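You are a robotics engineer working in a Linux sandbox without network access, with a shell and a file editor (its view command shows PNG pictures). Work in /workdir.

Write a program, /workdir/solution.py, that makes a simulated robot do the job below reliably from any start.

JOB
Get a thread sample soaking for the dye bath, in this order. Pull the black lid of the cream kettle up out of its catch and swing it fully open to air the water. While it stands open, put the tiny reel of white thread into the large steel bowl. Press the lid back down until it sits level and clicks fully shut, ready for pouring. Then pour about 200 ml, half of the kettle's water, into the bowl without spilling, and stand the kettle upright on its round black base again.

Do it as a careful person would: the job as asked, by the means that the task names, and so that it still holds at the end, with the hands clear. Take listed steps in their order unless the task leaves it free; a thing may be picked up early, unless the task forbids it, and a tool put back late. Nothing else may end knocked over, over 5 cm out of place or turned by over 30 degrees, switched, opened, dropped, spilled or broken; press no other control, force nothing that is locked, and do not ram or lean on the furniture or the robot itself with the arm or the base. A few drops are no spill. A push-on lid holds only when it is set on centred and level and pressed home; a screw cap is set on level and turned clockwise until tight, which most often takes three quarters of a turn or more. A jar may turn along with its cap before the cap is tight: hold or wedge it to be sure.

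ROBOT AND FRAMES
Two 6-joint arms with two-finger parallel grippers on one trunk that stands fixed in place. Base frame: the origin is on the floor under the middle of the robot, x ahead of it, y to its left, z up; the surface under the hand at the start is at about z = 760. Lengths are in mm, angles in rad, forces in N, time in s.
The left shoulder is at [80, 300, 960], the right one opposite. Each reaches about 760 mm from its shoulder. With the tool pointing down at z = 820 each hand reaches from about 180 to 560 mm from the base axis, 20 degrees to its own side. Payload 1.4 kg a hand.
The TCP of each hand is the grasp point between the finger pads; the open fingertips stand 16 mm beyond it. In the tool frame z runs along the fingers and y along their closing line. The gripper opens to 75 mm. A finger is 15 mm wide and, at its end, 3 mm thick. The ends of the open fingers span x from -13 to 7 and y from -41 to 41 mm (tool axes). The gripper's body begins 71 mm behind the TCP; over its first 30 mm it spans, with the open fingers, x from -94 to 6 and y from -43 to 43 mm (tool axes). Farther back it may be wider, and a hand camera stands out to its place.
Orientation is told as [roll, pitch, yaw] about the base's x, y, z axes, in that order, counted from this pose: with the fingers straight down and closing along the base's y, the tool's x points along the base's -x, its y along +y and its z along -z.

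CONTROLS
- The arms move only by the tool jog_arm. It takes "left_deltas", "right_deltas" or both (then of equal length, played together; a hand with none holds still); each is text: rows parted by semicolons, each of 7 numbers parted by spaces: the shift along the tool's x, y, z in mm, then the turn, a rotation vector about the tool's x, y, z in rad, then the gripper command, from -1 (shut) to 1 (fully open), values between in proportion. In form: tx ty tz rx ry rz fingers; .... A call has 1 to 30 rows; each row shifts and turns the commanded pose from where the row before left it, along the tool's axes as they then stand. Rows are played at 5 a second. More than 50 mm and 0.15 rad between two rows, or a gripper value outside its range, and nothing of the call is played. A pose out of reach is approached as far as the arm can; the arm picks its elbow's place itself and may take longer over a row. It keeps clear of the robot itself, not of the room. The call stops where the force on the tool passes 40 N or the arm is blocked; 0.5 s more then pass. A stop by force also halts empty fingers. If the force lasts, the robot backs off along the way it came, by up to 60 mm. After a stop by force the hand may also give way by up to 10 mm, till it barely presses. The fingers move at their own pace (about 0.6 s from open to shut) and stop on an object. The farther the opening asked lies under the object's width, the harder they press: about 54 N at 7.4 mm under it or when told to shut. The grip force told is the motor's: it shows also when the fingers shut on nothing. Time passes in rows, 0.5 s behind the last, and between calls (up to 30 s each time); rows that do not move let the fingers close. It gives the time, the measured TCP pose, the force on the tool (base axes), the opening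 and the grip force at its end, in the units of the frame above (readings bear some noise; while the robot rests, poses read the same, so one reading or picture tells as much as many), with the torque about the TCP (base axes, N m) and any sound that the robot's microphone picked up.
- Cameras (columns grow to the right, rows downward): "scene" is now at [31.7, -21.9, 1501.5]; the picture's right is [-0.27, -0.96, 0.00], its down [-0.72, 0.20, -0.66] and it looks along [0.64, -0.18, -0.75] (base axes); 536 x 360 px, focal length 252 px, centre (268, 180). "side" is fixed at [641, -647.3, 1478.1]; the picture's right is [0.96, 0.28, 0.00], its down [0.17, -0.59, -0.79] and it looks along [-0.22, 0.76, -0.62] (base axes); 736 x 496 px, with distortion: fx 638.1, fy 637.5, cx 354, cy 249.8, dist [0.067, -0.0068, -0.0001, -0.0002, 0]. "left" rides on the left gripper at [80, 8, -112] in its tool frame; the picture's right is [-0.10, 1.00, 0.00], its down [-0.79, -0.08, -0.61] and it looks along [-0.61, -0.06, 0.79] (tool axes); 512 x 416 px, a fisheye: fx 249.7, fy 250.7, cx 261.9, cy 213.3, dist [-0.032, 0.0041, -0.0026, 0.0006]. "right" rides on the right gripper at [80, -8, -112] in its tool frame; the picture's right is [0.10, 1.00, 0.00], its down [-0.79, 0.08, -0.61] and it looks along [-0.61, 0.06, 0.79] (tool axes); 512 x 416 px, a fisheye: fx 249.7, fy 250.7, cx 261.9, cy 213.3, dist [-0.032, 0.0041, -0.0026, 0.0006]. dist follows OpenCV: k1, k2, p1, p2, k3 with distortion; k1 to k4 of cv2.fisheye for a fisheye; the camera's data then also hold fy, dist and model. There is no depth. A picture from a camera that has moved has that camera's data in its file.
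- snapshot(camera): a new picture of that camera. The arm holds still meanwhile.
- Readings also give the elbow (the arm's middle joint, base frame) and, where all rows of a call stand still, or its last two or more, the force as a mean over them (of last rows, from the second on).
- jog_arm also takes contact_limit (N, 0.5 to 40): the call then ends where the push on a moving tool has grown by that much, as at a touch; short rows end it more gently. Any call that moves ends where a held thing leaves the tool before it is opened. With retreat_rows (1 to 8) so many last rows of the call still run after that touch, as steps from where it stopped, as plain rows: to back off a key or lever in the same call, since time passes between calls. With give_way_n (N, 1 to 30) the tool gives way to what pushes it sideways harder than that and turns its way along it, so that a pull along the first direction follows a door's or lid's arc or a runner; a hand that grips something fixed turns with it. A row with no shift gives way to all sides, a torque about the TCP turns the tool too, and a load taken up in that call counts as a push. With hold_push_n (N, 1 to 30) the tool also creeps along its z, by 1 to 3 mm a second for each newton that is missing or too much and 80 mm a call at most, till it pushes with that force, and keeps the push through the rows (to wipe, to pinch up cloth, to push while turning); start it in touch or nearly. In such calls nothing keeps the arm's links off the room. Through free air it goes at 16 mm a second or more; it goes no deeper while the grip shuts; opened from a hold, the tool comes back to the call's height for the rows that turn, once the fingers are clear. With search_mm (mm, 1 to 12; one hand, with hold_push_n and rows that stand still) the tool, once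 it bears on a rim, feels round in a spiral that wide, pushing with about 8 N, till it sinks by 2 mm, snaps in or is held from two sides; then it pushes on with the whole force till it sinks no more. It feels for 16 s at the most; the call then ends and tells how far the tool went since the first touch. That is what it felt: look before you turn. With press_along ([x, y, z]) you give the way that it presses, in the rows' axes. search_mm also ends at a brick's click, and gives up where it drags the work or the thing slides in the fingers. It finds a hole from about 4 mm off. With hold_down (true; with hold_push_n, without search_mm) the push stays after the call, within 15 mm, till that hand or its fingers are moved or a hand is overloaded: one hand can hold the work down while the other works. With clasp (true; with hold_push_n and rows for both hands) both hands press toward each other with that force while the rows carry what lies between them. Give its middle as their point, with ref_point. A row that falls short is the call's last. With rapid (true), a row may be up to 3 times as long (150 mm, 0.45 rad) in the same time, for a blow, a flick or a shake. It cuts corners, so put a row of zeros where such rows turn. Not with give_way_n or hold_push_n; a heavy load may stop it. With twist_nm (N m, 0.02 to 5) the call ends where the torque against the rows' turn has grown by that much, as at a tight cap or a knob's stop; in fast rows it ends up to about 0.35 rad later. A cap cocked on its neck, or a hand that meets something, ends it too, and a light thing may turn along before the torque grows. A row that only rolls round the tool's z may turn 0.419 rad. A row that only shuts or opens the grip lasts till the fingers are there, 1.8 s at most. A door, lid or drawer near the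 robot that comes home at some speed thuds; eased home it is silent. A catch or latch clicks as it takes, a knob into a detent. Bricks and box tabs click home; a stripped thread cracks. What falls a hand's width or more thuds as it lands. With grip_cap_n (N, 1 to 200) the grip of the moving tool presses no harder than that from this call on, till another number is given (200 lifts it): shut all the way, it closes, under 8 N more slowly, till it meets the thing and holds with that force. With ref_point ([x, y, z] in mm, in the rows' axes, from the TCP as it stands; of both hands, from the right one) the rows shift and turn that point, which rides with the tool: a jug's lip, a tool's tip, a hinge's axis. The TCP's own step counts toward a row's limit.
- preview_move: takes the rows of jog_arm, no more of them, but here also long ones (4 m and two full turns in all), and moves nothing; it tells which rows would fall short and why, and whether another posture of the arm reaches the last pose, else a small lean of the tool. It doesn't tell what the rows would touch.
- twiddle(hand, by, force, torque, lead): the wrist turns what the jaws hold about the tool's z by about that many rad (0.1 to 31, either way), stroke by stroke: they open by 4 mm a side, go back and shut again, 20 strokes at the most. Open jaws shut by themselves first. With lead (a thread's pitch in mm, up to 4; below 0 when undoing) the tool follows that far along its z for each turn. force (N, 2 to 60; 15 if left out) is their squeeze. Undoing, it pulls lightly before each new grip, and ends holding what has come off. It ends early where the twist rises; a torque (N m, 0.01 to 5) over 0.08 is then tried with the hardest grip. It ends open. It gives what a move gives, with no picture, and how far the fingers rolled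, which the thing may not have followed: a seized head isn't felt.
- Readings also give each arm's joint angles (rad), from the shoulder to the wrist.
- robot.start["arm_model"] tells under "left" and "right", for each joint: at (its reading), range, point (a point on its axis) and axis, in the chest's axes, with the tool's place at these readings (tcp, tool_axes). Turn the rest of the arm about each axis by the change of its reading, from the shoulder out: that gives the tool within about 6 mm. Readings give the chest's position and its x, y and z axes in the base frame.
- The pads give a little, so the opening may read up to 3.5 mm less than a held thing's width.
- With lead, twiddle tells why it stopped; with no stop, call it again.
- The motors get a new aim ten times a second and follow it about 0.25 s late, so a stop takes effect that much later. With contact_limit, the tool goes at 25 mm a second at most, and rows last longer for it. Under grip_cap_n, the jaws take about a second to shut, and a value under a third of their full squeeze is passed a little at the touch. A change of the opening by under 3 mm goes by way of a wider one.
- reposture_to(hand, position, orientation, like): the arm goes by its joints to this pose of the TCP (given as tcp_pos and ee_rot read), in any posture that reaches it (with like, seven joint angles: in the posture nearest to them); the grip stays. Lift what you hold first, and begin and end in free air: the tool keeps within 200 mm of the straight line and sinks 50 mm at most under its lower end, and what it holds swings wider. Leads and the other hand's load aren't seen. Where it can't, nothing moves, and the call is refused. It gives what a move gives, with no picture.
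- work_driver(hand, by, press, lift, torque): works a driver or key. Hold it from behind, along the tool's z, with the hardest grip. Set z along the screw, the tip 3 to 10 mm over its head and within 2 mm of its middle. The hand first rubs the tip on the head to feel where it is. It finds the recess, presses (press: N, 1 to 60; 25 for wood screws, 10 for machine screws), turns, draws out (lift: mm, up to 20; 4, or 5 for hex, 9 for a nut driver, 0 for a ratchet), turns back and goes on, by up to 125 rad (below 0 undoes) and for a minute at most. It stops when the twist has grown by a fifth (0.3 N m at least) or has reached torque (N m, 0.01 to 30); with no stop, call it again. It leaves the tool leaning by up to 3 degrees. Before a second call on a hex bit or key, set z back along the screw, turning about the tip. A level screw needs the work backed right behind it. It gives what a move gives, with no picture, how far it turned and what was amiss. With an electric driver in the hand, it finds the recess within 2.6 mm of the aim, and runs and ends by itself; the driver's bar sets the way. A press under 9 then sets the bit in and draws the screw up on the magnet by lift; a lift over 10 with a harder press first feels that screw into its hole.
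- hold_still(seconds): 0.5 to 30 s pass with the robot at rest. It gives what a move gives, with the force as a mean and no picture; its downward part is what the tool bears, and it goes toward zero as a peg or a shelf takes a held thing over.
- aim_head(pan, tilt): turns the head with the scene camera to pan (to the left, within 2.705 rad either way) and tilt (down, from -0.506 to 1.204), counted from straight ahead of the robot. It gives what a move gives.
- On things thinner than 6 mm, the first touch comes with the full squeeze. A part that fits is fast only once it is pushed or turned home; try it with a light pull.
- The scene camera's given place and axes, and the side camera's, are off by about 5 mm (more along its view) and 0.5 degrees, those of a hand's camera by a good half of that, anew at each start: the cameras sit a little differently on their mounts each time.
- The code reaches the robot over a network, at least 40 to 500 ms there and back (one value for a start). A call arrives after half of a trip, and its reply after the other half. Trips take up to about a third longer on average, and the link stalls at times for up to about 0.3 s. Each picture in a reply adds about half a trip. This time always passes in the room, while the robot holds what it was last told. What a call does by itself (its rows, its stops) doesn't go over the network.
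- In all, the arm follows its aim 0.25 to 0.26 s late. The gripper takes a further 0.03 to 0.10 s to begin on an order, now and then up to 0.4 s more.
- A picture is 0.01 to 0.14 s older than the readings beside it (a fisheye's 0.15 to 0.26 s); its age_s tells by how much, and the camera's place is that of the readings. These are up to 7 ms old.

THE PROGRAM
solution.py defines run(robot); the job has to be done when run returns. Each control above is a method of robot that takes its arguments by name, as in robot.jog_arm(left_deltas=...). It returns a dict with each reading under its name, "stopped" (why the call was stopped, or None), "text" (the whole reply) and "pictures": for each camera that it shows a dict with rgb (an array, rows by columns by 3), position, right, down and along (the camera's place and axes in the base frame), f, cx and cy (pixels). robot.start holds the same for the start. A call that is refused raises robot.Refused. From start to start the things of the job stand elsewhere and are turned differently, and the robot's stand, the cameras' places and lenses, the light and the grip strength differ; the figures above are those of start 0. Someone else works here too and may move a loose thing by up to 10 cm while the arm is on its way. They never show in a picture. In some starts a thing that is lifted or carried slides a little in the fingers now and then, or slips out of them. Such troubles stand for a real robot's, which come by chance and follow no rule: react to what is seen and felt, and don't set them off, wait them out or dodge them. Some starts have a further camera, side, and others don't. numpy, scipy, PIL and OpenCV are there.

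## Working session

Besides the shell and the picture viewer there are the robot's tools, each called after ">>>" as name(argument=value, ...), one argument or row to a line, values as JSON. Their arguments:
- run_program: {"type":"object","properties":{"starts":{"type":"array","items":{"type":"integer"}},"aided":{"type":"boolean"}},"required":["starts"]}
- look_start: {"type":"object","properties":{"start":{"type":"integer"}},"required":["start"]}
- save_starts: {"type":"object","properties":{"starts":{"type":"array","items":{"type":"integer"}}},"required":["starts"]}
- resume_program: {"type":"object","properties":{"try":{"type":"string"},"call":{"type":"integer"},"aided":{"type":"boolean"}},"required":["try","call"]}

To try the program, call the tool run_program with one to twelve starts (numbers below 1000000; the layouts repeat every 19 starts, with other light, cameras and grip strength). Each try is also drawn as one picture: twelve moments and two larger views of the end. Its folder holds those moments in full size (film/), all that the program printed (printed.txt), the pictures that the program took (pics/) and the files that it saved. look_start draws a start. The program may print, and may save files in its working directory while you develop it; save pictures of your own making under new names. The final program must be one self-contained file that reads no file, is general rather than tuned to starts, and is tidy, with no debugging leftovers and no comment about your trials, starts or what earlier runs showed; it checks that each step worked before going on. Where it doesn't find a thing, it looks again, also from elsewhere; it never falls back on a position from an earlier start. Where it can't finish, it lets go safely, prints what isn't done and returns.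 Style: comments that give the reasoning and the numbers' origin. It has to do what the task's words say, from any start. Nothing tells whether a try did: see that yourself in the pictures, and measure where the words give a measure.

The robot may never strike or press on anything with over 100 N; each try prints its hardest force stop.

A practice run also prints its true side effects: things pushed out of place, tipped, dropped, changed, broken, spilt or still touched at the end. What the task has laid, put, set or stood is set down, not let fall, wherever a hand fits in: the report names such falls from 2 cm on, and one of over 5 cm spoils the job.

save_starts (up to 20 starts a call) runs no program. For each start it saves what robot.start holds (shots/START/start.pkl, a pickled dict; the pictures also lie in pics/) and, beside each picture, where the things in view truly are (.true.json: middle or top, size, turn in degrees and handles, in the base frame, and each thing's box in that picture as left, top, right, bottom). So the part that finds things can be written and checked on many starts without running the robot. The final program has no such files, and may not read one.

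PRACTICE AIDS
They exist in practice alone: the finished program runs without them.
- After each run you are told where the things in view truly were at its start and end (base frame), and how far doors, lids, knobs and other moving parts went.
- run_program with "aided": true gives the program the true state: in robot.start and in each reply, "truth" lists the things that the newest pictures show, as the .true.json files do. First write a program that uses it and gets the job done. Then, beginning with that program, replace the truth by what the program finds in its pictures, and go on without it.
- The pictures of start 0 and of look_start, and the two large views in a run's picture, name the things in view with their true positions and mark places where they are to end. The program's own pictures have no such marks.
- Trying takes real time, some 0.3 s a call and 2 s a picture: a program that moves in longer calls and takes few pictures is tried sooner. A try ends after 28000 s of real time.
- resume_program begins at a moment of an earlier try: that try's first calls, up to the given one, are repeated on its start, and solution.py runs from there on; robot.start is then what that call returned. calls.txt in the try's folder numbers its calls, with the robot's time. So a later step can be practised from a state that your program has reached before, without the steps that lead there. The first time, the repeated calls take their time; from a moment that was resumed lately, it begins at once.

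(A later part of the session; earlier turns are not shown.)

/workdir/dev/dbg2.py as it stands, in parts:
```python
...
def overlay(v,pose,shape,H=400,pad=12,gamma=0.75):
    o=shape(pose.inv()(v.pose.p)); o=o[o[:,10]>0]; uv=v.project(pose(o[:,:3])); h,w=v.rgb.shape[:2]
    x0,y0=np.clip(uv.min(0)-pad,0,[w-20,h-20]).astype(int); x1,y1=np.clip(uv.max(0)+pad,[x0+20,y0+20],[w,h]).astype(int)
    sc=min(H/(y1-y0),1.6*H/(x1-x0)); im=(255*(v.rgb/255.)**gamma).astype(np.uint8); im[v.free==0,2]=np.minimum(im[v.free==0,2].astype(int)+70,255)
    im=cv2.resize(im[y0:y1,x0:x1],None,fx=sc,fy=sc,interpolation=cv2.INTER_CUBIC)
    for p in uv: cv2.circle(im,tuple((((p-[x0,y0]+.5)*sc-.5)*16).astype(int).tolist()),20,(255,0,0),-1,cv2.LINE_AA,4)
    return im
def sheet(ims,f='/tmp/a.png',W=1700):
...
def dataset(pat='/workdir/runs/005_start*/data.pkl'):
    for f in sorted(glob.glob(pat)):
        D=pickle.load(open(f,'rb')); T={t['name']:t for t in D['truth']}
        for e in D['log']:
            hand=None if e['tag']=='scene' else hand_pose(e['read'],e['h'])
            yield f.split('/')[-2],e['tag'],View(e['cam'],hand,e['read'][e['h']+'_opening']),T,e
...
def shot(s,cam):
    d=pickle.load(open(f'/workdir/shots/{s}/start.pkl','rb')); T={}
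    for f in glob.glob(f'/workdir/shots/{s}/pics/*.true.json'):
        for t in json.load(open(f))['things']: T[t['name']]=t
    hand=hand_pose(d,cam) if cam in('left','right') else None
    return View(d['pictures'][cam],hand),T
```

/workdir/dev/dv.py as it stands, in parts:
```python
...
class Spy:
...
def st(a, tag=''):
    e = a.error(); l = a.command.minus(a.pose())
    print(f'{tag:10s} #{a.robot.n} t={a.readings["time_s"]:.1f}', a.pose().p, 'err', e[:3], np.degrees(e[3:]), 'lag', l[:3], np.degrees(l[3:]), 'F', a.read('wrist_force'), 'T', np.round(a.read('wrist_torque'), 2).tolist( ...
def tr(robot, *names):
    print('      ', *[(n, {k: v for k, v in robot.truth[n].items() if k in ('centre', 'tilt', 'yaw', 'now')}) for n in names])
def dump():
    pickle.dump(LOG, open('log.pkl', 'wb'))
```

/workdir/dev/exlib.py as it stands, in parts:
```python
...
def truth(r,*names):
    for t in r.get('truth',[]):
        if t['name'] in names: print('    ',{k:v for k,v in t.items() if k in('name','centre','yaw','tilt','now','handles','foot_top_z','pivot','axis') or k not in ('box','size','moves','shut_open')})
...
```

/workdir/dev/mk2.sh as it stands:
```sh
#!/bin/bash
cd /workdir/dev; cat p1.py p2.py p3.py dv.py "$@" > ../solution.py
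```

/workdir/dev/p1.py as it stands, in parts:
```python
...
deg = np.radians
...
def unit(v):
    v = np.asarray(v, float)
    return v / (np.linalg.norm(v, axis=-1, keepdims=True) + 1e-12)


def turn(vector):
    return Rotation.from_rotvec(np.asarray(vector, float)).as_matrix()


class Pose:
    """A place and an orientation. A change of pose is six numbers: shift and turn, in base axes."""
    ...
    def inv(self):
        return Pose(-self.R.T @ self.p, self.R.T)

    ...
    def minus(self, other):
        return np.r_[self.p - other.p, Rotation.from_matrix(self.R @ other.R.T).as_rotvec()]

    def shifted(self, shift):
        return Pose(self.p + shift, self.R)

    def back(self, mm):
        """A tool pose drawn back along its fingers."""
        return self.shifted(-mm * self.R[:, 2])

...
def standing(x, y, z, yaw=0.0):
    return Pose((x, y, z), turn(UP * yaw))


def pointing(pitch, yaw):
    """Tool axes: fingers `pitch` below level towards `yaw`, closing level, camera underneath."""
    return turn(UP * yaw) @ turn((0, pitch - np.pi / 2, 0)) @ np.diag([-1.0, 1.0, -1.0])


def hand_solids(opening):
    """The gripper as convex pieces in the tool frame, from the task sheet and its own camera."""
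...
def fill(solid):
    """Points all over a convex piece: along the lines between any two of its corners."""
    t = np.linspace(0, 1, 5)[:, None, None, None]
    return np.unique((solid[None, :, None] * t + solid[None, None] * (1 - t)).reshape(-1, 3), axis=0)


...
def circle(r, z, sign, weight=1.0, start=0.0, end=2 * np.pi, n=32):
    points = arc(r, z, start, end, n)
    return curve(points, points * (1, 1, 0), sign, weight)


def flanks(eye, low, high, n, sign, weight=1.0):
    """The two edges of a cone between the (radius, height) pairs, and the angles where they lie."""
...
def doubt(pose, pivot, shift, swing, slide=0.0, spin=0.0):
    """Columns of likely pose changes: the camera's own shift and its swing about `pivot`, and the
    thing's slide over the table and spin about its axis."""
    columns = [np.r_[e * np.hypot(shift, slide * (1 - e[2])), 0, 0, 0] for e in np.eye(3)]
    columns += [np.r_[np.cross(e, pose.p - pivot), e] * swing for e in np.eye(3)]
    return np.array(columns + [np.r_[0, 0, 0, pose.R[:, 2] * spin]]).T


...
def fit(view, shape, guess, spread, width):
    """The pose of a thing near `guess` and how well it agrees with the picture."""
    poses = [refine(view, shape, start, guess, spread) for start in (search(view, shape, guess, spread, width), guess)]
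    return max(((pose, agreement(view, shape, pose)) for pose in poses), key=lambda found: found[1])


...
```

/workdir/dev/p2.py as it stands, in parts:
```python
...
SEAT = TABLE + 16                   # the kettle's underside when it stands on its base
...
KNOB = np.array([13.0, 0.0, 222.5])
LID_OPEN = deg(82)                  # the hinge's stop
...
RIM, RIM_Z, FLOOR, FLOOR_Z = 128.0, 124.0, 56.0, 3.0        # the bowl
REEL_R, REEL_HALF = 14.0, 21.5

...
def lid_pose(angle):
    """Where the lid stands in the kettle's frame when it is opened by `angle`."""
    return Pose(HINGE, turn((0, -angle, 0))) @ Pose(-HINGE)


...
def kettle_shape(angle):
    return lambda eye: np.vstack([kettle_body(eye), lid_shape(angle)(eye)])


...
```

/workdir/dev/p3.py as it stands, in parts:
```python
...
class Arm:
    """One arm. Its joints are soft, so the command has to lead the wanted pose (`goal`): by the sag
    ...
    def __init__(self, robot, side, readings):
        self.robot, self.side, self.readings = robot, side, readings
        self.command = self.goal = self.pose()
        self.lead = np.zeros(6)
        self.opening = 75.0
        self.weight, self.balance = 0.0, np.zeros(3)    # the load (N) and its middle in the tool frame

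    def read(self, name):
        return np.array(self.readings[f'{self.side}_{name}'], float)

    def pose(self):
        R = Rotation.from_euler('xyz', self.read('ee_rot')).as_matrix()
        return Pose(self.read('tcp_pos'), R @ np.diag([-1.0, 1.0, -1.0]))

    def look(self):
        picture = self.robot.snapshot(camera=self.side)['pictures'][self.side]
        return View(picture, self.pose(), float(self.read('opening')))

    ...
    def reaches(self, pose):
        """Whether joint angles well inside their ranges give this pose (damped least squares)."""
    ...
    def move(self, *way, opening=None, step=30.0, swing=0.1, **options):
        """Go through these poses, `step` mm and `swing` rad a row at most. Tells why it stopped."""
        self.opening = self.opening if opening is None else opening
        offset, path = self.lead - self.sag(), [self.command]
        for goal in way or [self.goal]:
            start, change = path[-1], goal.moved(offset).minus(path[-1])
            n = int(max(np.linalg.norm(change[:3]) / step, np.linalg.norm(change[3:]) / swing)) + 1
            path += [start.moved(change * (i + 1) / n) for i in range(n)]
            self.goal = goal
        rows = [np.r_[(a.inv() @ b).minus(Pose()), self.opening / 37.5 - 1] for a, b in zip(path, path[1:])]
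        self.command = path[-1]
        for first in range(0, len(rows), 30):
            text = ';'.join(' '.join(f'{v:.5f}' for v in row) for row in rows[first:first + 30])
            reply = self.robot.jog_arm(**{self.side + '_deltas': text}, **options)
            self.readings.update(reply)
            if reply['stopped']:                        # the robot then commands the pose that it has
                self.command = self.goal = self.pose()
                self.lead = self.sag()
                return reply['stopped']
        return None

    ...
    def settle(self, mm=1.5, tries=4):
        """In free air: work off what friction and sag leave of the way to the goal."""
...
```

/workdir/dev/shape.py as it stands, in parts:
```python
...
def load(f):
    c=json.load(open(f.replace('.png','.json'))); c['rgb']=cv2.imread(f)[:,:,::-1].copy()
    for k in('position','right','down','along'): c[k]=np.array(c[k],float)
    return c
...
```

View /tmp/a.png

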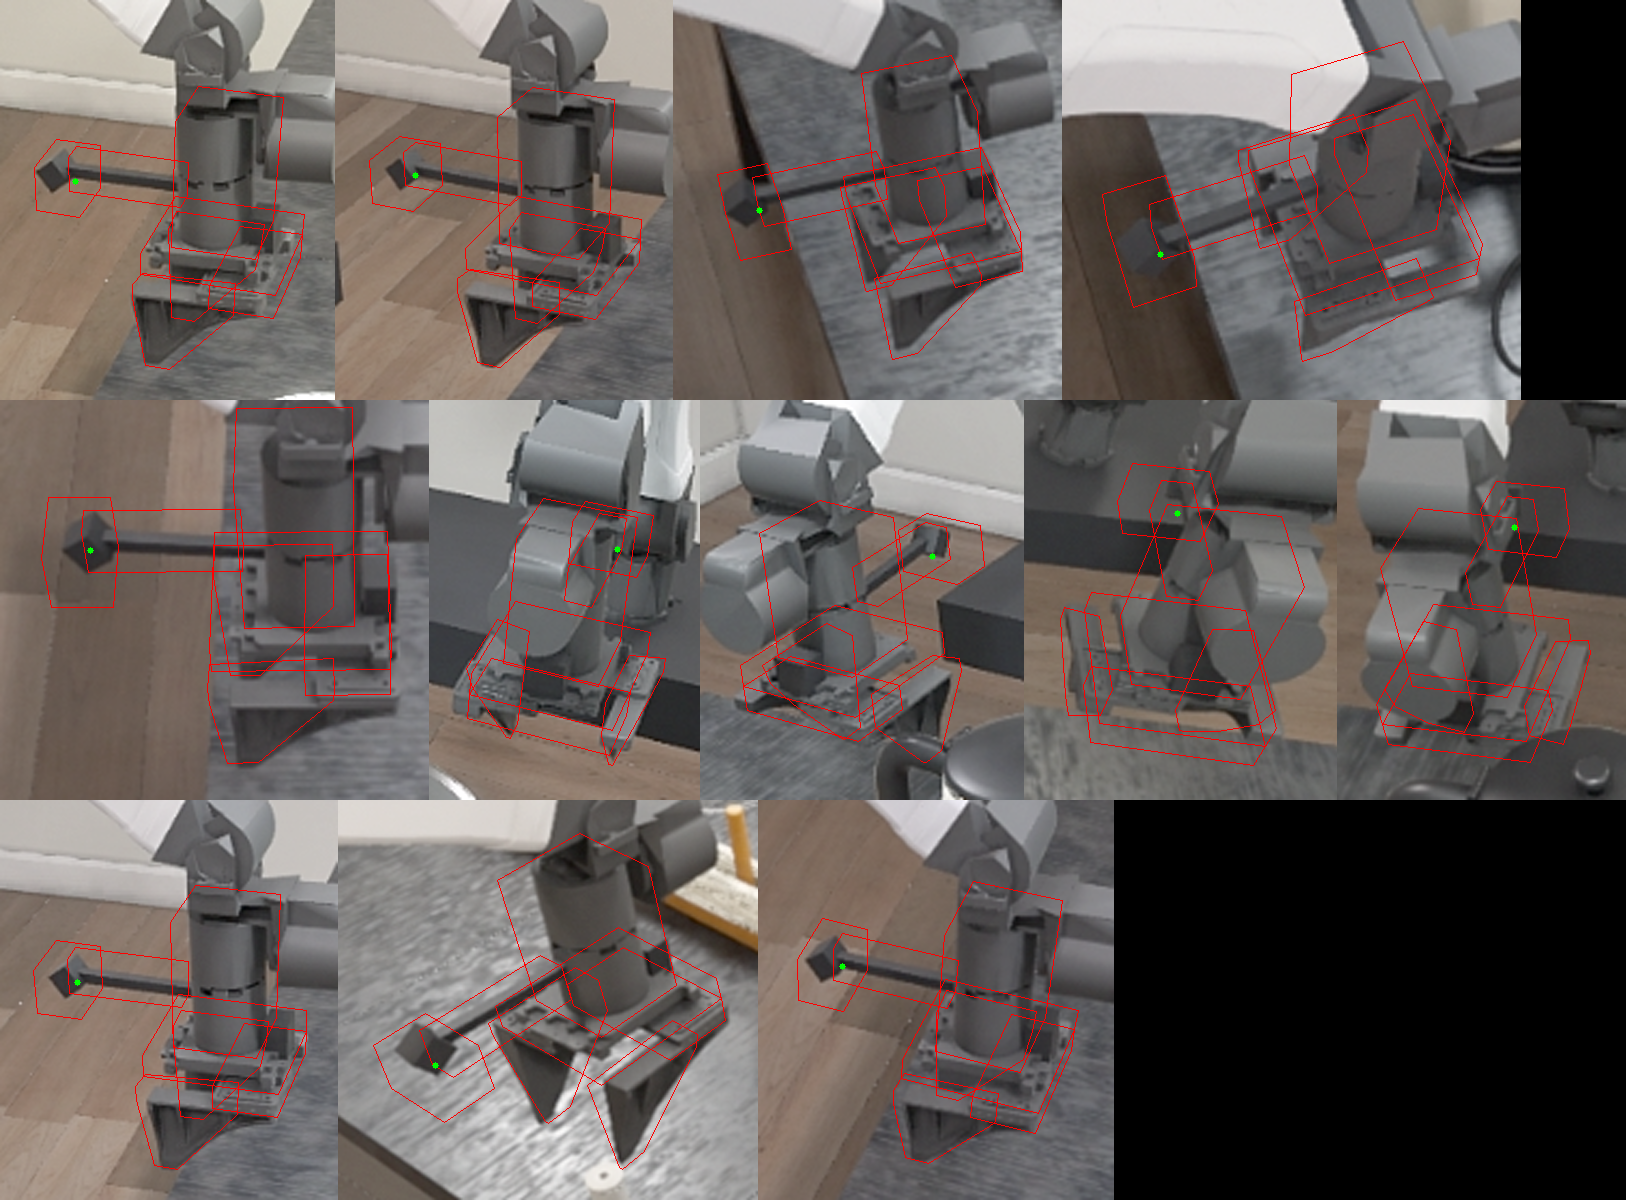

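```bash
cd /workdir/dev; cat > t6.py <<'EOF'
exec(open('p1.py').read()+open('p2.py').read()+open('p3.py').read())
from dbg2 import *
import time
class R: pass
def hand_points(opening):
    cam=[np.array([(x,y,z) for (x,z) in ((71,-119),(102,-123),(89,-105),(85,-136)) for y in (-4,21)],float),np.array([(x,y,z) for x in (-10,80) for y in (0,12) for z in (-116,-128)],float)]
    return np.vstack([fill(s) for s in hand_solids(opening)+cam])
HP=hand_points(42); print(len(HP))
prof=np.linspace((FLOOR,0),(RIM,RIM_Z),30)
def clear(tool,bowl):
    P=tool(HP)-bowl.p; r,z=np.hypot(P[:,0],P[:,1]),P[:,2]
    n=unit([RIM_Z,-(RIM-4-FLOOR)]); d=-((r-FLOOR)*n[0]+z*n[1])
    above=(r-RIM)*(RIM-4-FLOOR)+(z-RIM_Z)*RIM_Z>0
    d=np.where(z>RIM_Z,np.where(r<RIM,np.hypot(RIM-4-r,z-RIM_Z),z-RIM_Z),d)
    return d.min()
for s in (1,2,3,16,7,0,5):
    d=pickle.load(open(f'/workdir/shots/{s}/start.pkl','rb')); r=R(); r.start=d; a=Arm(r,'left',d)
    v,T=shot(s,'scene'); B=standing(*T['dye bowl']['centre'][:2],760); S=np.array(T['thread spool']['centre'])
    yaw=np.arctan2(B.p[1]-300,B.p[0]-60); print(s,B.p)
    for roll in (0,45,90,110,-90,-110):
      cands=[]
      for pitch in (90,80,75,70,65,60,55,50):
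        for off in range(-40,41,10):
          for side in range(-30,31,10):
            if np.hypot(off,side)>45: continue
            Rr=pointing(deg(pitch),yaw)@turn([0,0,deg(roll)])
            reel=standing(*B.p,yaw)((off,side,FLOOR_Z+5+REEL_HALF))
            tool=Pose(reel,Rr).back(16)
            cands.append((round(clear(tool,B)),pitch,off,side,tool))
      cands.sort(key=lambda c:-c[0])
      for c in cands[:400]:
        if a.reaches(c[4]): print('   roll',roll,c[:4],'best any',cands[0][:4]); break
EOF
time python3 t6.py
```

```text
768
1 [667. 194. 760.]
   roll 0 (-29, 50, 40, -10) best any (23, 90, -30, 0)
   roll 45 (-12, 50, 40, -20) best any (22, 90, -20, 20)
   roll 90 (8, 60, 30, 30) best any (23, 90, 0, 30)
   roll 110 (4, 65, 30, 30) best any (23, 90, 10, 30)
   roll -90 (2, 65, 10, -30) best any (23, 90, 0, -30)
   roll -110 (4, 65, 30, -30) best any (23, 90, 10, -30)
2 [645. 112. 760.]
   roll 0 (-29, 50, 40, -10) best any (23, 90, -30, 0)
   roll 45 (-10, 55, 30, -20) best any (22, 90, -20, 20)
   roll 90 (8, 60, 30, 30) best any (23, 90, 0, 30)
   roll 110 (4, 65, 30, 30) best any (23, 90, 10, 30)
   roll -90 (5, 60, 40, -20) best any (23, 90, 0, -30)
   roll -110 (4, 65, 30, -30) best any (23, 90, 10, -30)
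3 [654. 111. 760.]
   roll 0 (-38, 50, 30, -10) best any (23, 90, -30, 0)
   roll 45 (-12, 50, 40, -20) best any (22, 90, -20, 20)
   roll 90 (8, 60, 30, 30) best any (23, 90, 0, 30)
   roll 110 (0, 60, 40, 20) best any (23, 90, 10, 30)
   roll -90 (2, 65, 10, -30) best any (23, 90, 0, -30)
   roll -110 (0, 60, 40, -20) best any (23, 90, 10, -30)
16 [640. 106. 760.]
   roll 0 (-29, 50, 40, -10) best any (23, 90, -30, 0)
   roll 45 (-10, 55, 30, -20) best any (22, 90, -20, 20)
   roll 90 (8, 65, 20, 30) best any (23, 90, 0, 30)
   roll 110 (4, 65, 30, 30) best any (23, 90, 10, 30)
   roll -90 (6, 65, 20, -30) best any (23, 90, 0, -30)
   roll -110 (4, 65, 30, -30) best any (23, 90, 10, -30)
7 [637. 129. 760.]
   roll 0 (-28, 55, 30, -10) best any (23, 90, -30, 0)
   roll 45 (-5, 55, 40, -10) best any (22, 90, -20, 20)
   roll 90 (12, 65, 30, 30) best any (23, 90, 0, 30)
   roll 110 (6, 65, 40, 20) best any (23, 90, 10, 30)
   roll -90 (7, 70, 10, -30) best any (23, 90, 0, -30)
   roll -110 (6, 65, 40, -20) best any (23, 90, 10, -30)
0 [580. 120. 760.]
   roll 0 (9, 80, -40, -10) best any (23, 90, -30, 0)
   roll 45 (14, 80, -20, 10) best any (22, 90, -20, 20)
   roll 90 (18, 80, 10, 30) best any (23, 90, 0, 30)
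   roll 110 (16, 80, 20, 30) best any (23, 90, 10, 30)
   roll -90 (18, 80, 10, -30) best any (23, 90, 0, -30)
   roll -110 (16, 80, 20, -30) best any (23, 90, 10, -30)
5 [514. 181. 760.]
   roll 0 (23, 90, -30, 0) best any (23, 90, -30, 0)
   roll 45 (22, 90, -20, 20) best any (22, 90, -20, 20)
   roll 90 (23, 90, 0, 30) best any (23, 90, 0, 30)
   roll 110 (23, 90, 10, 30) best any (23, 90, 10, 30)
   roll -90 (23, 90, 0, -30) best any (23, 90, 0, -30)
   roll -110 (23, 90, 10, -30) best any (23, 90, 10, -30)
real	3m2.682s
user	3m1.728s
sys	0m0.139s
```

```bash
cd /workdir/dev; cat > t8.py <<'EOF'
exec(open('p1.py').read()+open('p2.py').read())
from dbg2 import *
ims=[]
for run,tag,v,T,e in dataset():
    if tag not in('sfar','obs','snear') or run[-2:] not in('t0','t5','17'): continue
    B=standing(*T['dye bowl']['centre'][:2],760)
    b,s=fit(v,bowl_shape,B,doubt(B,v.hand.p,8,deg(4)),9)
    def sh(eye):
        return np.vstack([circle(RIM,RIM_Z,1,n=72)]+flanks(eye,(FLOOR+2,0),(RIM-4,RIM_Z),12,0)[0]+[circle(FLOOR+2,0,1)])
    ims.append(overlay(v,b,sh,340,pad=25,gamma=.5))
sheet(ims)
EOF
python3 t8.py
```

```text
(no output)
```

View /tmp/a.png

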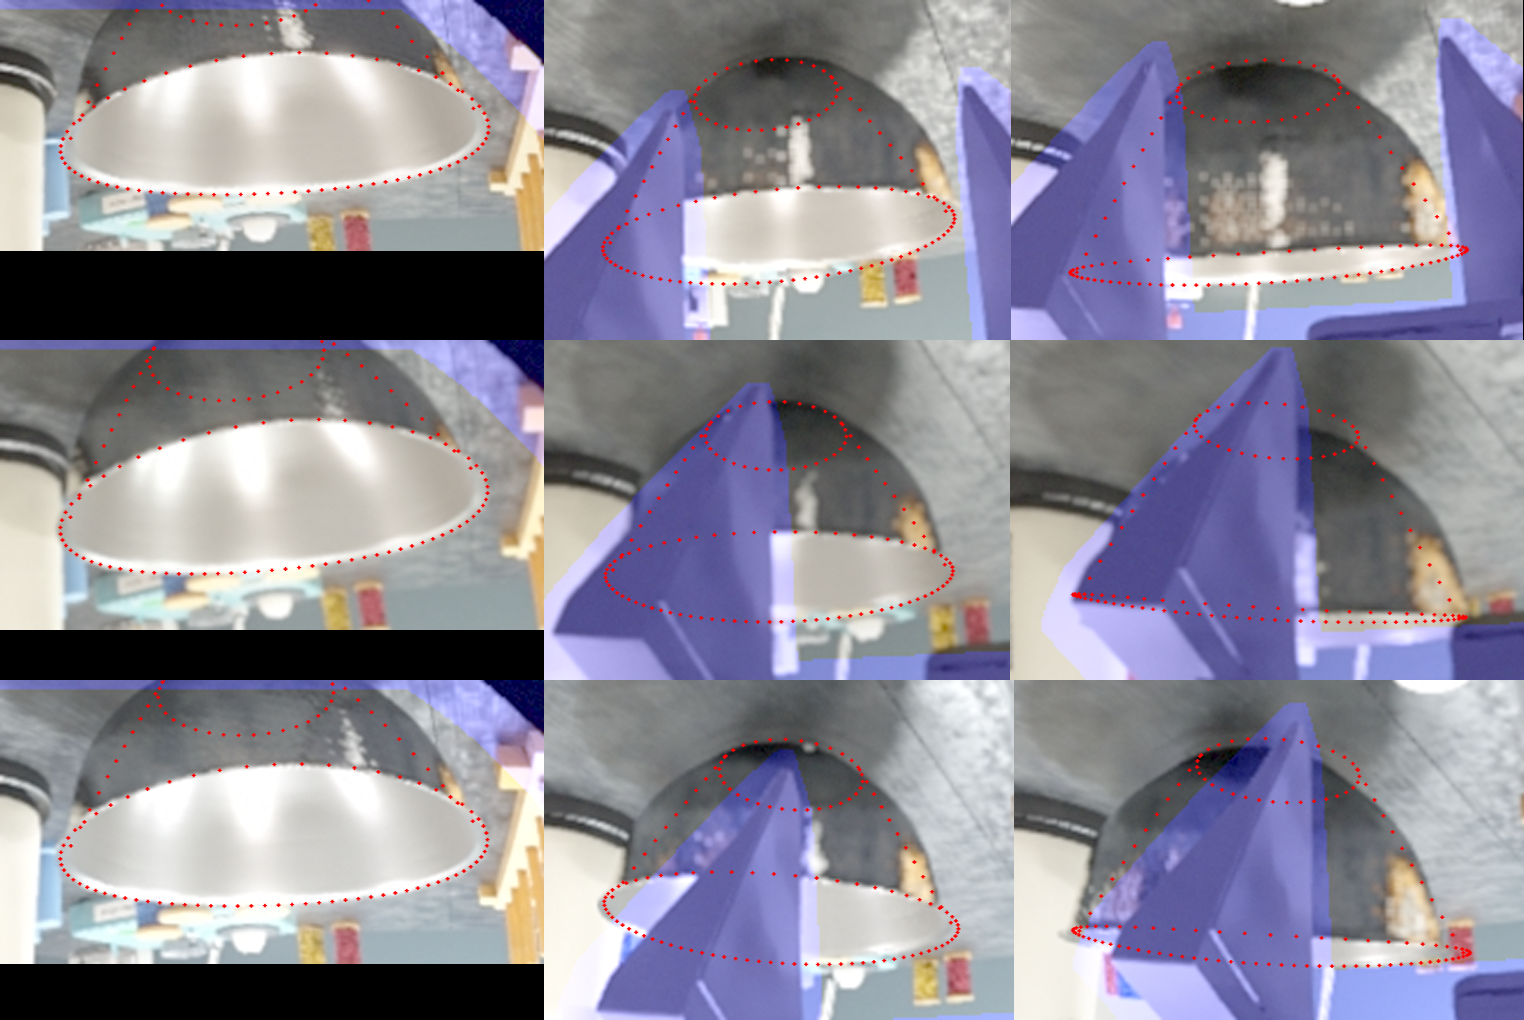

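```bash
cd /workdir/dev; cat > t6.py <<'EOF'
exec(open('p1.py').read()+open('p2.py').read()+open('p3.py').read())
from dbg2 import *
import time
class R: pass
def hand_points(opening):
    cam=[np.array([(x,y,z) for (x,z) in ((71,-119),(102,-123),(89,-105),(85,-136)) for y in (-4,21)],float),np.array([(x,y,z) for x in (-10,80) for y in (0,12) for z in (-116,-128)],float)]
    return np.vstack([fill(s) for s in hand_solids(opening)+cam])
HP=hand_points(40)
WALL=np.array([(56,3),(76,20),(91,40),(103,65),(113,95),(120,124),(128,124)],float)
prof=np.stack([np.interp(np.linspace(0,6,49),range(7),WALL[:,i]) for i in(0,1)],1)
def clear(tool,bowl):
    P=tool(HP)-bowl.p; r,z=np.hypot(P[:,0],P[:,1]),P[:,2]
    d=np.hypot(r[:,None]-prof[:,0],z[:,None]-prof[:,1]).min(1)
    d=np.where((z<124)&(r>np.interp(z,WALL[:6,1],WALL[:6,0])),-d,d)
    return d.min(),HP[d.argmin()]
B=standing(0,0,0)
for roll in (0,60,75,90,105):
  for pitch in (90,80,70,65,60,55):
    cands=[]
    for off in range(-50,51,5):
      for side in range(-50,51,5):
        if np.hypot(off,side)>48: continue
        Rr=pointing(deg(pitch),0)@turn([0,0,deg(roll)])
        tool=Pose((off,side,FLOOR_Z+5+REEL_HALF),Rr).back(16)
        c,w=clear(tool,B); cands.append((round(c),off,side,w))
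    print(roll,pitch,max(cands,key=lambda c:c[0]))
for s in range(19):
    d=pickle.load(open(f'/workdir/shots/{s}/start.pkl','rb')); r=R(); r.start=d; a=Arm(r,'left',d)
    v,T=shot(s,'scene'); B=standing(*T['dye bowl']['centre'][:2],760)
    yaw=np.arctan2(B.p[1]-300,B.p[0]-60); out=[]
    for roll,side in((90,25),(-90,-25),(75,25)):
      for pitch in (90,85,80,75,70,67,64,61,58,55):
        tool=Pose(standing(*B.p,yaw)(((90-pitch)*1.1,side,FLOOR_Z+5+REEL_HALF)),pointing(deg(pitch),yaw)@turn([0,0,deg(roll)])).back(16)
        if a.reaches(tool): out.append((pitch,a.reaches(tool.back(110)))); break
    print(s,B.p,out)
EOF
time python3 t6.py
```

```text
0 90 (27, -30, 0, array([  89. ,   14.8, -105. ]))
0 80 (22, -40, 0, array([  84.5,    2.2, -108.5]))
0 70 (7, 35, 0, array([-96., -50., -52.]))
0 65 (9, 45, 0, array([ 102.,   21., -123.]))
0 60 (0, 45, -10, array([ 102.,   -4., -123.]))
0 55 (-9, 45, -10, array([ 102.,   -4., -123.]))
60 90 (27, -15, 25, array([  89.,   21., -105.]))
60 80 (20, -20, 35, array([  7., -23.,  16.]))
60 70 (19, -10, 40, array([  80.,   -4., -112.]))
60 65 (10, 45, 10, array([ 102.,   -4., -123.]))
60 60 (4, 45, 5, array([ 102.,   -4., -123.]))
60 55 (-1, 45, 0, array([ 102.,   -4., -123.]))
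75 90 (27, -10, 30, array([  89.,   21., -105.]))
75 80 (22, 10, 20, array([  89.,   -4., -105.]))
75 70 (18, -5, 40, array([  7., -23.,  16.]))
75 65 (17, 5, 45, array([  80.,   -4., -112.]))
75 60 (9, 45, 10, array([  98.8,   -4. , -118.5]))
75 55 (2, 40, 5, array([ 102.,   -4., -123.]))
90 90 (27, 0, 30, array([  89. ,   14.8, -105. ]))
90 80 (25, 15, 25, array([  89.,   -4., -105.]))
90 70 (20, 30, 20, array([-96., -50., -52.]))
90 65 (17, 40, 20, array([  89.,   -4., -105.]))
90 60 (14, 15, 45, array([  7., -23.,  16.]))
90 55 (10, 45, 15, array([-96., -50., -52.]))
105 90 (27, 5, 30, array([  89. ,   14.8, -105. ]))
105 80 (25, 20, 30, array([ 7., 23., 16.]))
105 70 (23, 30, 30, array([  7., -23.,  16.]))
105 65 (20, 35, 30, array([  7., -23.,  16.]))
105 60 (15, 40, 25, array([-96., -50., -90.]))
105 55 (8, 40, 25, array([-96., -50., -90.]))
0 [580. 120. 760.] [(80, False), (80, False), (75, True)]
1 [667. 194. 760.] [(61, True), (61, True), (58, True)]
2 [645. 112. 760.] [(61, True), (61, True), (58, True)]
3 [654. 111. 760.] [(58, True), (58, True), (55, True)]
4 [593. 196. 760.] [(80, True), (80, True), (80, False)]
5 [514. 181. 760.] [(90, True), (90, True), (90, False)]
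6 [603.  82. 760.] [(70, True), (70, True), (67, True)]
7 [637. 129. 760.] [(64, True), (64, True), (61, True)]
8 [630. 120. 760.] [(67, True), (67, True), (64, True)]
9 [580. 120. 760.] [(80, False), (80, False), (75, True)]
10 [571. 110. 760.] [(80, True), (80, False), (75, True)]
11 [580. 120. 760.] [(80, False), (80, False), (75, True)]
12 [590. 125. 760.] [(75, True), (75, True), (75, True)]
13 [571. 143. 760.] [(85, False), (85, False), (80, False)]
14 [630. 170. 760.] [(70, True), (70, True), (67, True)]
15 [561. 171. 760.] [(90, False), (90, False), (85, False)]
16 [640. 106. 760.] [(61, True), (61, True), (58, True)]
17 [520. 107. 760.] [(90, False), (90, False), (90, False)]
18 [638. 132. 760.] [(64, True), (64, True), (61, True)]
real	0m31.473s
user	0m27.998s
sys	0m3.568s
```

```bash
cd /workdir/dev; python3 - <<'EOF'
s=open('p2.py').read()
s=s.replace("REEL_R, REEL_HALF","WALL = np.array([(FLOOR, FLOOR_Z), (76, 20), (91, 40), (103, 65), (113, 95), (120, RIM_Z)])     # inside\nREEL_R, REEL_HALF",1)
open('p2.py','w').write(s)
s=open('p3.py').read()
s=s.replace('''        self.opening = 75.0
''','''        self.opening, self.heard = 75.0, ''
''')
s=s.replace("""            self.readings.update(reply)
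""","""            self.readings.update(reply)
            self.heard += reply['text']
""")
open('p3.py','w').write(s)
EOF
cat > e6.py <<'EOF'
def run(robot):
    robot = Spy(robot); rd = dict(robot.start)
    a = Arm(robot, 'right', rd); b = Arm(robot, 'left', rd)
    K = standing(*robot.truth['kettle base']['centre'][:2], SEAT, np.pi / 2); K0 = K
    a.move(a.goal.shifted((-40, 0, 130))); b.move(Pose((340, 470, 1020), b.goal.R))
    def grasp(K, pitch, back, ang=0):
        return K @ lid_pose(ang) @ Pose(KNOB, pointing(deg(pitch), deg(-80))).back(back)
    for pitch, back, sh, sw in ((40, 130, 10, 4), (30, 55, 4, 2)):
        a.move(grasp(K, pitch, back), opening=50); a.settle()
        v = a.look(); K, s = fit(v, kettle_shape(0), K, doubt(K, a.pose().p, sh, deg(sw), 5, 0.05), 9)
    a.move(grasp(K, 30, 3), step=12); a.settle()
    a.move(opening=0); st(a, 'shut')
    hold = K.inv() @ a.pose(); a.lead = a.command.minus(a.pose())
    a.move(*[K @ lid_pose(deg(ang)) @ hold for ang in np.linspace(3, 86, 24)], step=8); st(a, 'opened')
    a.move(opening=50); g = a.pose(); a.move(a.goal.back(60)); a.look(); tr(robot, 'kettle', 'kettle lid')
    # look into the kettle
    for p, pitch, yaw in (((-10, 75, 1075), 60, -70), ((-20, 40, 1040), 75, -60)):
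        t = Pose(np.r_[K0.p[:2], 0] + p, pointing(deg(pitch), deg(yaw))); print(b.reaches(t))
    t = Pose(np.r_[K0.p[:2], 0] + (0, 75, 1110), pointing(deg(60), deg(-70)))
    if b.reaches(t):
        b.move(Pose((400, 300, 1120), b.goal.R), t); b.look(); b.move(Pose((400, 300, 1120), b.goal.R))
    a.move(g); a.settle(); a.move(opening=0); st(a, 'shut'); a.lead = a.command.minus(a.pose())
    hold = (K @ lid_pose(LID_OPEN)).inv() @ a.pose()
    a.move(*[K @ lid_pose(deg(ang)) @ hold for ang in np.linspace(78, 9, 20)], step=8); st(a, 'near')
    for ang in (6, 4, 2, 0, -2, -4, -6, -8, -11):
        a.move(K @ lid_pose(deg(ang)) @ hold, step=5, swing=0.06); st(a, f'lid{ang}')
        robot.snapshot(camera='scene'); tr(robot, 'kettle', 'kettle lid')
    a.move(K @ hold); a.move(opening=50); a.move(a.goal.back(60)); a.look(); tr(robot, 'kettle', 'kettle lid')
    dump()
EOF
./mk2.sh e6.py
```

```text
(no output)
```

>>> run_program(
  starts=[5],
  aided=true,
)

```text
start 5: the program ran to its end; ended at 57 s after 45 calls; force stops 0; side effects: none; picture: runs/007_start5/film.png
truly, at the start (base frame, mm): kettle lid middle [511.0, -93.0, 975.0], turned to -0.0 degrees (shut 0.0, open 82.0); thread spool middle [373.0, 356.0, 781.0], turned 101.0 degrees; dye bowl middle [514.0, 181.0, 822.0], turned 178.0 degrees; kettle middle [510.0, -121.0, 874.0], turned -90.0 degrees; kettle plug middle [490.0, -330.0, 781.0], turned -90.0 degrees; kettle switch middle [413.0, -145.0, 798.0], turned to 0.0 degrees (shut 0.0, open 14.0); kettle base cord middle [519.0, -218.0, 769.0]; kettle base middle [510.0, -90.0, 771.0], turned -90.0 degrees; ball winder crank middle [610.0, -570.0, 823.0], turned to 0.0 degrees (shut 0.0, open 360.0); ball winder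 core middle [690.0, -130.0, 807.0], turned -90.0 degrees; ball winder core middle [750.0, -210.0, 807.0], turned -90.0 degrees; ball winder chuck middle [760.0, -498.0, 811.0], turned to 0.0 degrees (shut 0.0, open 360.0)
truly, at the end (base frame, mm): kettle lid middle [510.0, -95.0, 975.0], turned to -0.0 degrees (shut 0.0, open 82.0); thread spool middle [373.0, 356.0, 781.0], turned 101.0 degrees; dye bowl middle [514.0, 181.0, 822.0], turned 178.0 degrees; kettle middle [510.0, -123.0, 874.0], turned -89.0 degrees; kettle switch middle [414.0, -149.0, 798.0], turned to 0.0 degrees (shut 0.0, open 14.0); kettle base middle [510.0, -90.0, 771.0], turned -90.0 degrees; kettle base cord middle [519.0, -218.0, 769.0]; ball winder core middle [690.0, -130.0, 807.0], turned -90.0 degrees; kettle plug middle [490.0, -330.0, 781.0], turned -90.0 degrees; empty spool middle [750.0, 10.0, 811.0], turned -90.0 degrees; ball winder core middle [750.0, -210.0, 807.0], turned -90.0 degrees; taut yarn hank middle [626.0, 650.0, 813.0], turned -90.0 degrees; full spool middle [820.0, -60.0, 811.0], turned -90.0 degrees; empty spool middle [770.0, 90.0, 811.0], turned -90.0 degrees
truly, parts that move: kettle lid turns from 0 (shut) to 82 (open) degrees: -0 at the start, -0 to 82 on the way, -0 at the end; kettle switch turns from 0 (shut) to 14 (open) degrees: 0 at the start, 0 to 0 on the way, 0 at the end; ball winder crank turns from 0 (shut) to 360 (open) degrees: 0 at the start, 0 to 0 on the way, 0 at the end; ball winder chuck turns from 0 (shut) to 360 (open) degrees: 0 at the start, 0 to 0 on the way, 0 at the end
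, -123.0, 874.0], 'yaw': -89.0, 'tilt': 0}) ('kettle lid', {'centre': [510.0, -95.0, 979.0], 'now': 4.8})
lid2       #28 t=43.1 [ 507.8  -75.8 1018.8] err [-2.1 -2.3  2.4] [-1.7 -0.5 -0. ] lag [ 0.5 -1.9  3.7] [-1.6 -0.2 -0.2] F [-2.  -1.9 -3.4] T [0.22, -0.01, -0.01] op 22.1 58.7
       ('kettle', {'centre': [510.0, -123.0, 874.0], 'yaw': -89.0, 'tilt': 0}) ('kettle lid', {'centre': [510.0, -95.0, 977.0], 'now': 2.7})
lid0       #30 t=44.6 [ 507.5  -74.5 1016.3] err [-1.8 -2.5  2.5] [-1.9 -0.5 -0.1] lag [ 0.9 -2.   3.7] [-1.9 -0.2 -0.3] F [-2.2 -1.6 -3.5] T [0.24, -0.1, 0.01] op 22.1 59.0
       ('kettle', {'centre': [510.0, -123.0, 874.0], 'yaw': -88.0, 'tilt': 0}) ('kettle lid', {'centre': [510.0, -95.0, 976.0], 'now': 1.0})
   !! 32 46.1 None ['heard: click']
lid-2      #32 t=46.1 [ 507.5  -73.4 1015. ] err [-1.7 -2.5  1.3] [-2.8 -0.6 -0.3] lag [ 0.9 -2.1  2.6] [-2.8 -0.4 -0.4] F [-1.4 -2.4 -3. ] T [0.5, 0.01, 0.17] op 22.1 58.9
       ('kettle', {'centre': [510.0, -123.0, 874.0], 'yaw': -88.0, 'tilt': 0}) ('kettle lid', {'centre': [510.0, -95.0, 975.0], 'now': -0.0})
lid-4      #34 t=47.6 [ 507.2  -73.1 1015.4] err [-1.3 -1.8 -1.6] [-2.5 -0.2 -0.1] lag [ 1.3 -1.4 -0.4] [-2.4  0.  -0.2] F [ 0.2 -3.  -0.3] T [0.03, 0.14, 0.27] op 22.0 57.8
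       ('kettle', {'centre': [510.0, -123.0, 874.0], 'yaw': -88.0, 'tilt': 0}) ('kettle lid', {'centre': [510.0, -95.0, 975.0], 'now': 0.1})
lid-6      #36 t=49.0 [ 507.2  -72.2 1015.7] err [-1.2 -1.8 -4.4] [-1.8  0.1 -0.7] lag [ 1.4 -1.4 -3.2] [-1.7  0.3 -0.8] F [-5.4 -6.3 -2.4] T [0.23, 0.0, 0.21] op 21.5 54.8
       ('kettle', {'centre': [510.0, -123.0, 874.0], 'yaw': -88.0, 'tilt': 0}) ('kettle lid', {'centre': [510.0, -95.0, 975.0], 'now': -0.0})
lid-8      #38 t=50.5 [ 507.2  -71.9 1015.9] err [-1.1 -1.3 -7.2] [-1.6  0.4 -0.6] lag [ 1.5 -0.9 -6. ] [-1.6  0.6 -0.7] F [-4.8 -4.3 -0.8] T [0.28, -0.01, 0.11] op 21.4 53.3
       ('kettle', {'centre': [510.0, -123.0, 874.0], 'yaw': -89.0, 'tilt': 0}) ('kettle lid', {'centre': [510.0, -95.0, 975.0], 'now': -0.0})
lid-11     #40 t=52.0 [ 507.4  -71.4 1016.3] err [ -1.2  -0.8 -11.5] [-2.   0.7 -0.4] lag [  1.4  -0.4 -10.3] [-1.9  1.  -0.6] F [-5.  -4.6  1.2] T [0.31, 0.11, 0.14] op 20.9 52.0
       ('kettle', {'centre': [510.0, -123.0, 874.0], 'yaw': -89.0, 'tilt': 0}) ('kettle lid', {'centre': [510.0, -95.0, 975.0], 'now': -0.0})
       ('kettle', {'centre': [510.0, -123.0, 874.0], 'yaw': -89.0, 'tilt': 0}) ('kettle lid', {'centre': [510.0, -95.0, 975.0], 'now': -0.0})
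```

```bash
cd /workdir; head -24 runs/007_start5/printed.txt | cut -c1-260; ls runs/007_start5/pics | grep png
```

```text
shut       #15 t=21.2 [ 506.9  -73.7 1014.6] err [-1.1  0.4 -0.2] [ 0.1 -0.1  0.1] lag [ 0.4  1.1 -0.8] [-0.2 -0.2  0. ] F [0.  0.7 1.5] T [-0.05, 0.07, -0.02] op 22.5 59.6
opened     #16 t=26.8 [ 504.3 -168.2 1061.3] err [ 2.  -1.4  1.4] [ 2.5  1.5 -0.4] lag [ 2.4 -0.2  0.7] [ 2.3  1.3 -0.4] F [-5.  -0.6  3.5] T [-0.49, 0.09, -0.06] op 22.5 59.1
       ('kettle', {'centre': [511.0, -123.0, 874.0], 'yaw': -89.0, 'tilt': 0}) ('kettle lid', {'centre': [512.0, -145.0, 1032.0], 'now': 82.0})
False
False
shut       #22 t=34.4 [ 505.3 -168.9 1061.4] err [-0.5 -0.3  2. ] [0.5 0.  0.1] lag [2.6 0.4 1.2] [ 0.1  0.2 -0.1] F [-2.6 -0.4  0. ] T [0.0, -0.14, -0.05] op 22.1 58.9
near       #23 t=39.2 [ 507.8  -80.6 1027.4] err [-2.4 -2.2  2. ] [-1.5 -0.1  0.1] lag [ 0.2 -1.7  3.3] [-1.5  0.1 -0.1] F [-4.  -3.3 -5.1] T [0.29, -0.05, 0.01] op 22.1 58.6
lid6       #24 t=40.2 [ 508.2  -78.6 1023.9] err [-2.7 -2.   2.1] [-1.9 -0.3 -0. ] lag [-0.1 -1.6  3.3] [-1.8 -0.1 -0.2] F [-4.3 -3.2 -4.5] T [0.29, -0.21, -0.03] op 22.1 58.6
       ('kettle', {'centre': [510.0, -123.0, 874.0], 'yaw': -89.0, 'tilt': 0}) ('kettle lid', {'centre': [510.0, -95.0, 982.0], 'now': 7.0})
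lid4       #26 t=41.6 [ 507.8  -77.  1021.1] err [-2.2 -2.3  2.5] [-1.7 -0.4 -0. ] lag [ 0.4 -1.9  3.8] [-1.6 -0.2 -0.2] F [-4.5 -2.4 -5.3] T [0.38, -0.19, 0.08] op 22.1 59.0
       ('kettle', {'centre': [510.0, -123.0, 874.0], 'yaw': -89.0, 'tilt': 0}) ('kettle lid', {'centre': [510.0, -95.0, 979.0], 'now': 4.8})
lid2       #28 t=43.1 [ 507.8  -75.8 1018.8] err [-2.1 -2.3  2.4] [-1.7 -0.5 -0. ] lag [ 0.5 -1.9  3.7] [-1.6 -0.2 -0.2] F [-2.  -1.9 -3.4] T [0.22, -0.01, -0.01] op 22.1 58.7
       ('kettle', {'centre': [510.0, -123.0, 874.0], 'yaw': -89.0, 'tilt': 0}) ('kettle lid', {'centre': [510.0, -95.0, 977.0], 'now': 2.7})
lid0       #30 t=44.6 [ 507.5  -74.5 1016.3] err [-1.8 -2.5  2.5] [-1.9 -0.5 -0.1] lag [ 0.9 -2.   3.7] [-1.9 -0.2 -0.3] F [-2.2 -1.6 -3.5] T [0.24, -0.1, 0.01] op 22.1 59.0
       ('kettle', {'centre': [510.0, -123.0, 874.0], 'yaw': -88.0, 'tilt': 0}) ('kettle lid', {'centre': [510.0, -95.0, 976.0], 'now': 1.0})
   !! 32 46.1 None ['heard: click']
lid-2      #32 t=46.1 [ 507.5  -73.4 1015. ] err [-1.7 -2.5  1.3] [-2.8 -0.6 -0.3] lag [ 0.9 -2.1  2.6] [-2.8 -0.4 -0.4] F [-1.4 -2.4 -3. ] T [0.5, 0.01, 0.17] op 22.1 58.9
       ('kettle', {'centre': [510.0, -123.0, 874.0], 'yaw': -88.0, 'tilt': 0}) ('kettle lid', {'centre': [510.0, -95.0, 975.0], 'now': -0.0})
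lid-4      #34 t=47.6 [ 507.2  -73.1 1015.4] err [-1.3 -1.8 -1.6] [-2.5 -0.2 -0.1] lag [ 1.3 -1.4 -0.4] [-2.4  0.  -0.2] F [ 0.2 -3.  -0.3] T [0.03, 0.14, 0.27] op 22.0 57.8
       ('kettle', {'centre': [510.0, -123.0, 874.0], 'yaw': -88.0, 'tilt': 0}) ('kettle lid', {'centre': [510.0, -95.0, 975.0], 'now': 0.1})
lid-6      #36 t=49.0 [ 507.2  -72.2 1015.7] err [-1.2 -1.8 -4.4] [-1.8  0.1 -0.7] lag [ 1.4 -1.4 -3.2] [-1.7  0.3 -0.8] F [-5.4 -6.3 -2.4] T [0.23, 0.0, 0.21] op 21.5 54.8
       ('kettle', {'centre': [510.0, -123.0, 874.0], 'yaw': -88.0, 'tilt': 0}) ('kettle lid', {'centre': [510.0, -95.0, 975.0], 'now': -0.0})
lid-8      #38 t=50.5 [ 507.2  -71.9 1015.9] err [-1.1 -1.3 -7.2] [-1.6  0.4 -0.6] lag [ 1.5 -0.9 -6. ] [-1.6  0.6 -0.7] F [-4.8 -4.3 -0.8] T [0.28, -0.01, 0.11] op 21.4 53.3
       ('kettle', {'centre': [510.0, -123.0, 874.0], 'yaw': -89.0, 'tilt': 0}) ('kettle lid', {'centre': [510.0, -95.0, 975.0], 'now': -0.0})
000_left.png
000_right.png
000_scene.png
000_side.png
007_right.png
011_right.png
023_right.png
031_scene.png
033_scene.png
035_scene.png
037_scene.png
039_scene.png
041_scene.png
043_scene.png
045_scene.png
047_scene.png
051_right.png
```

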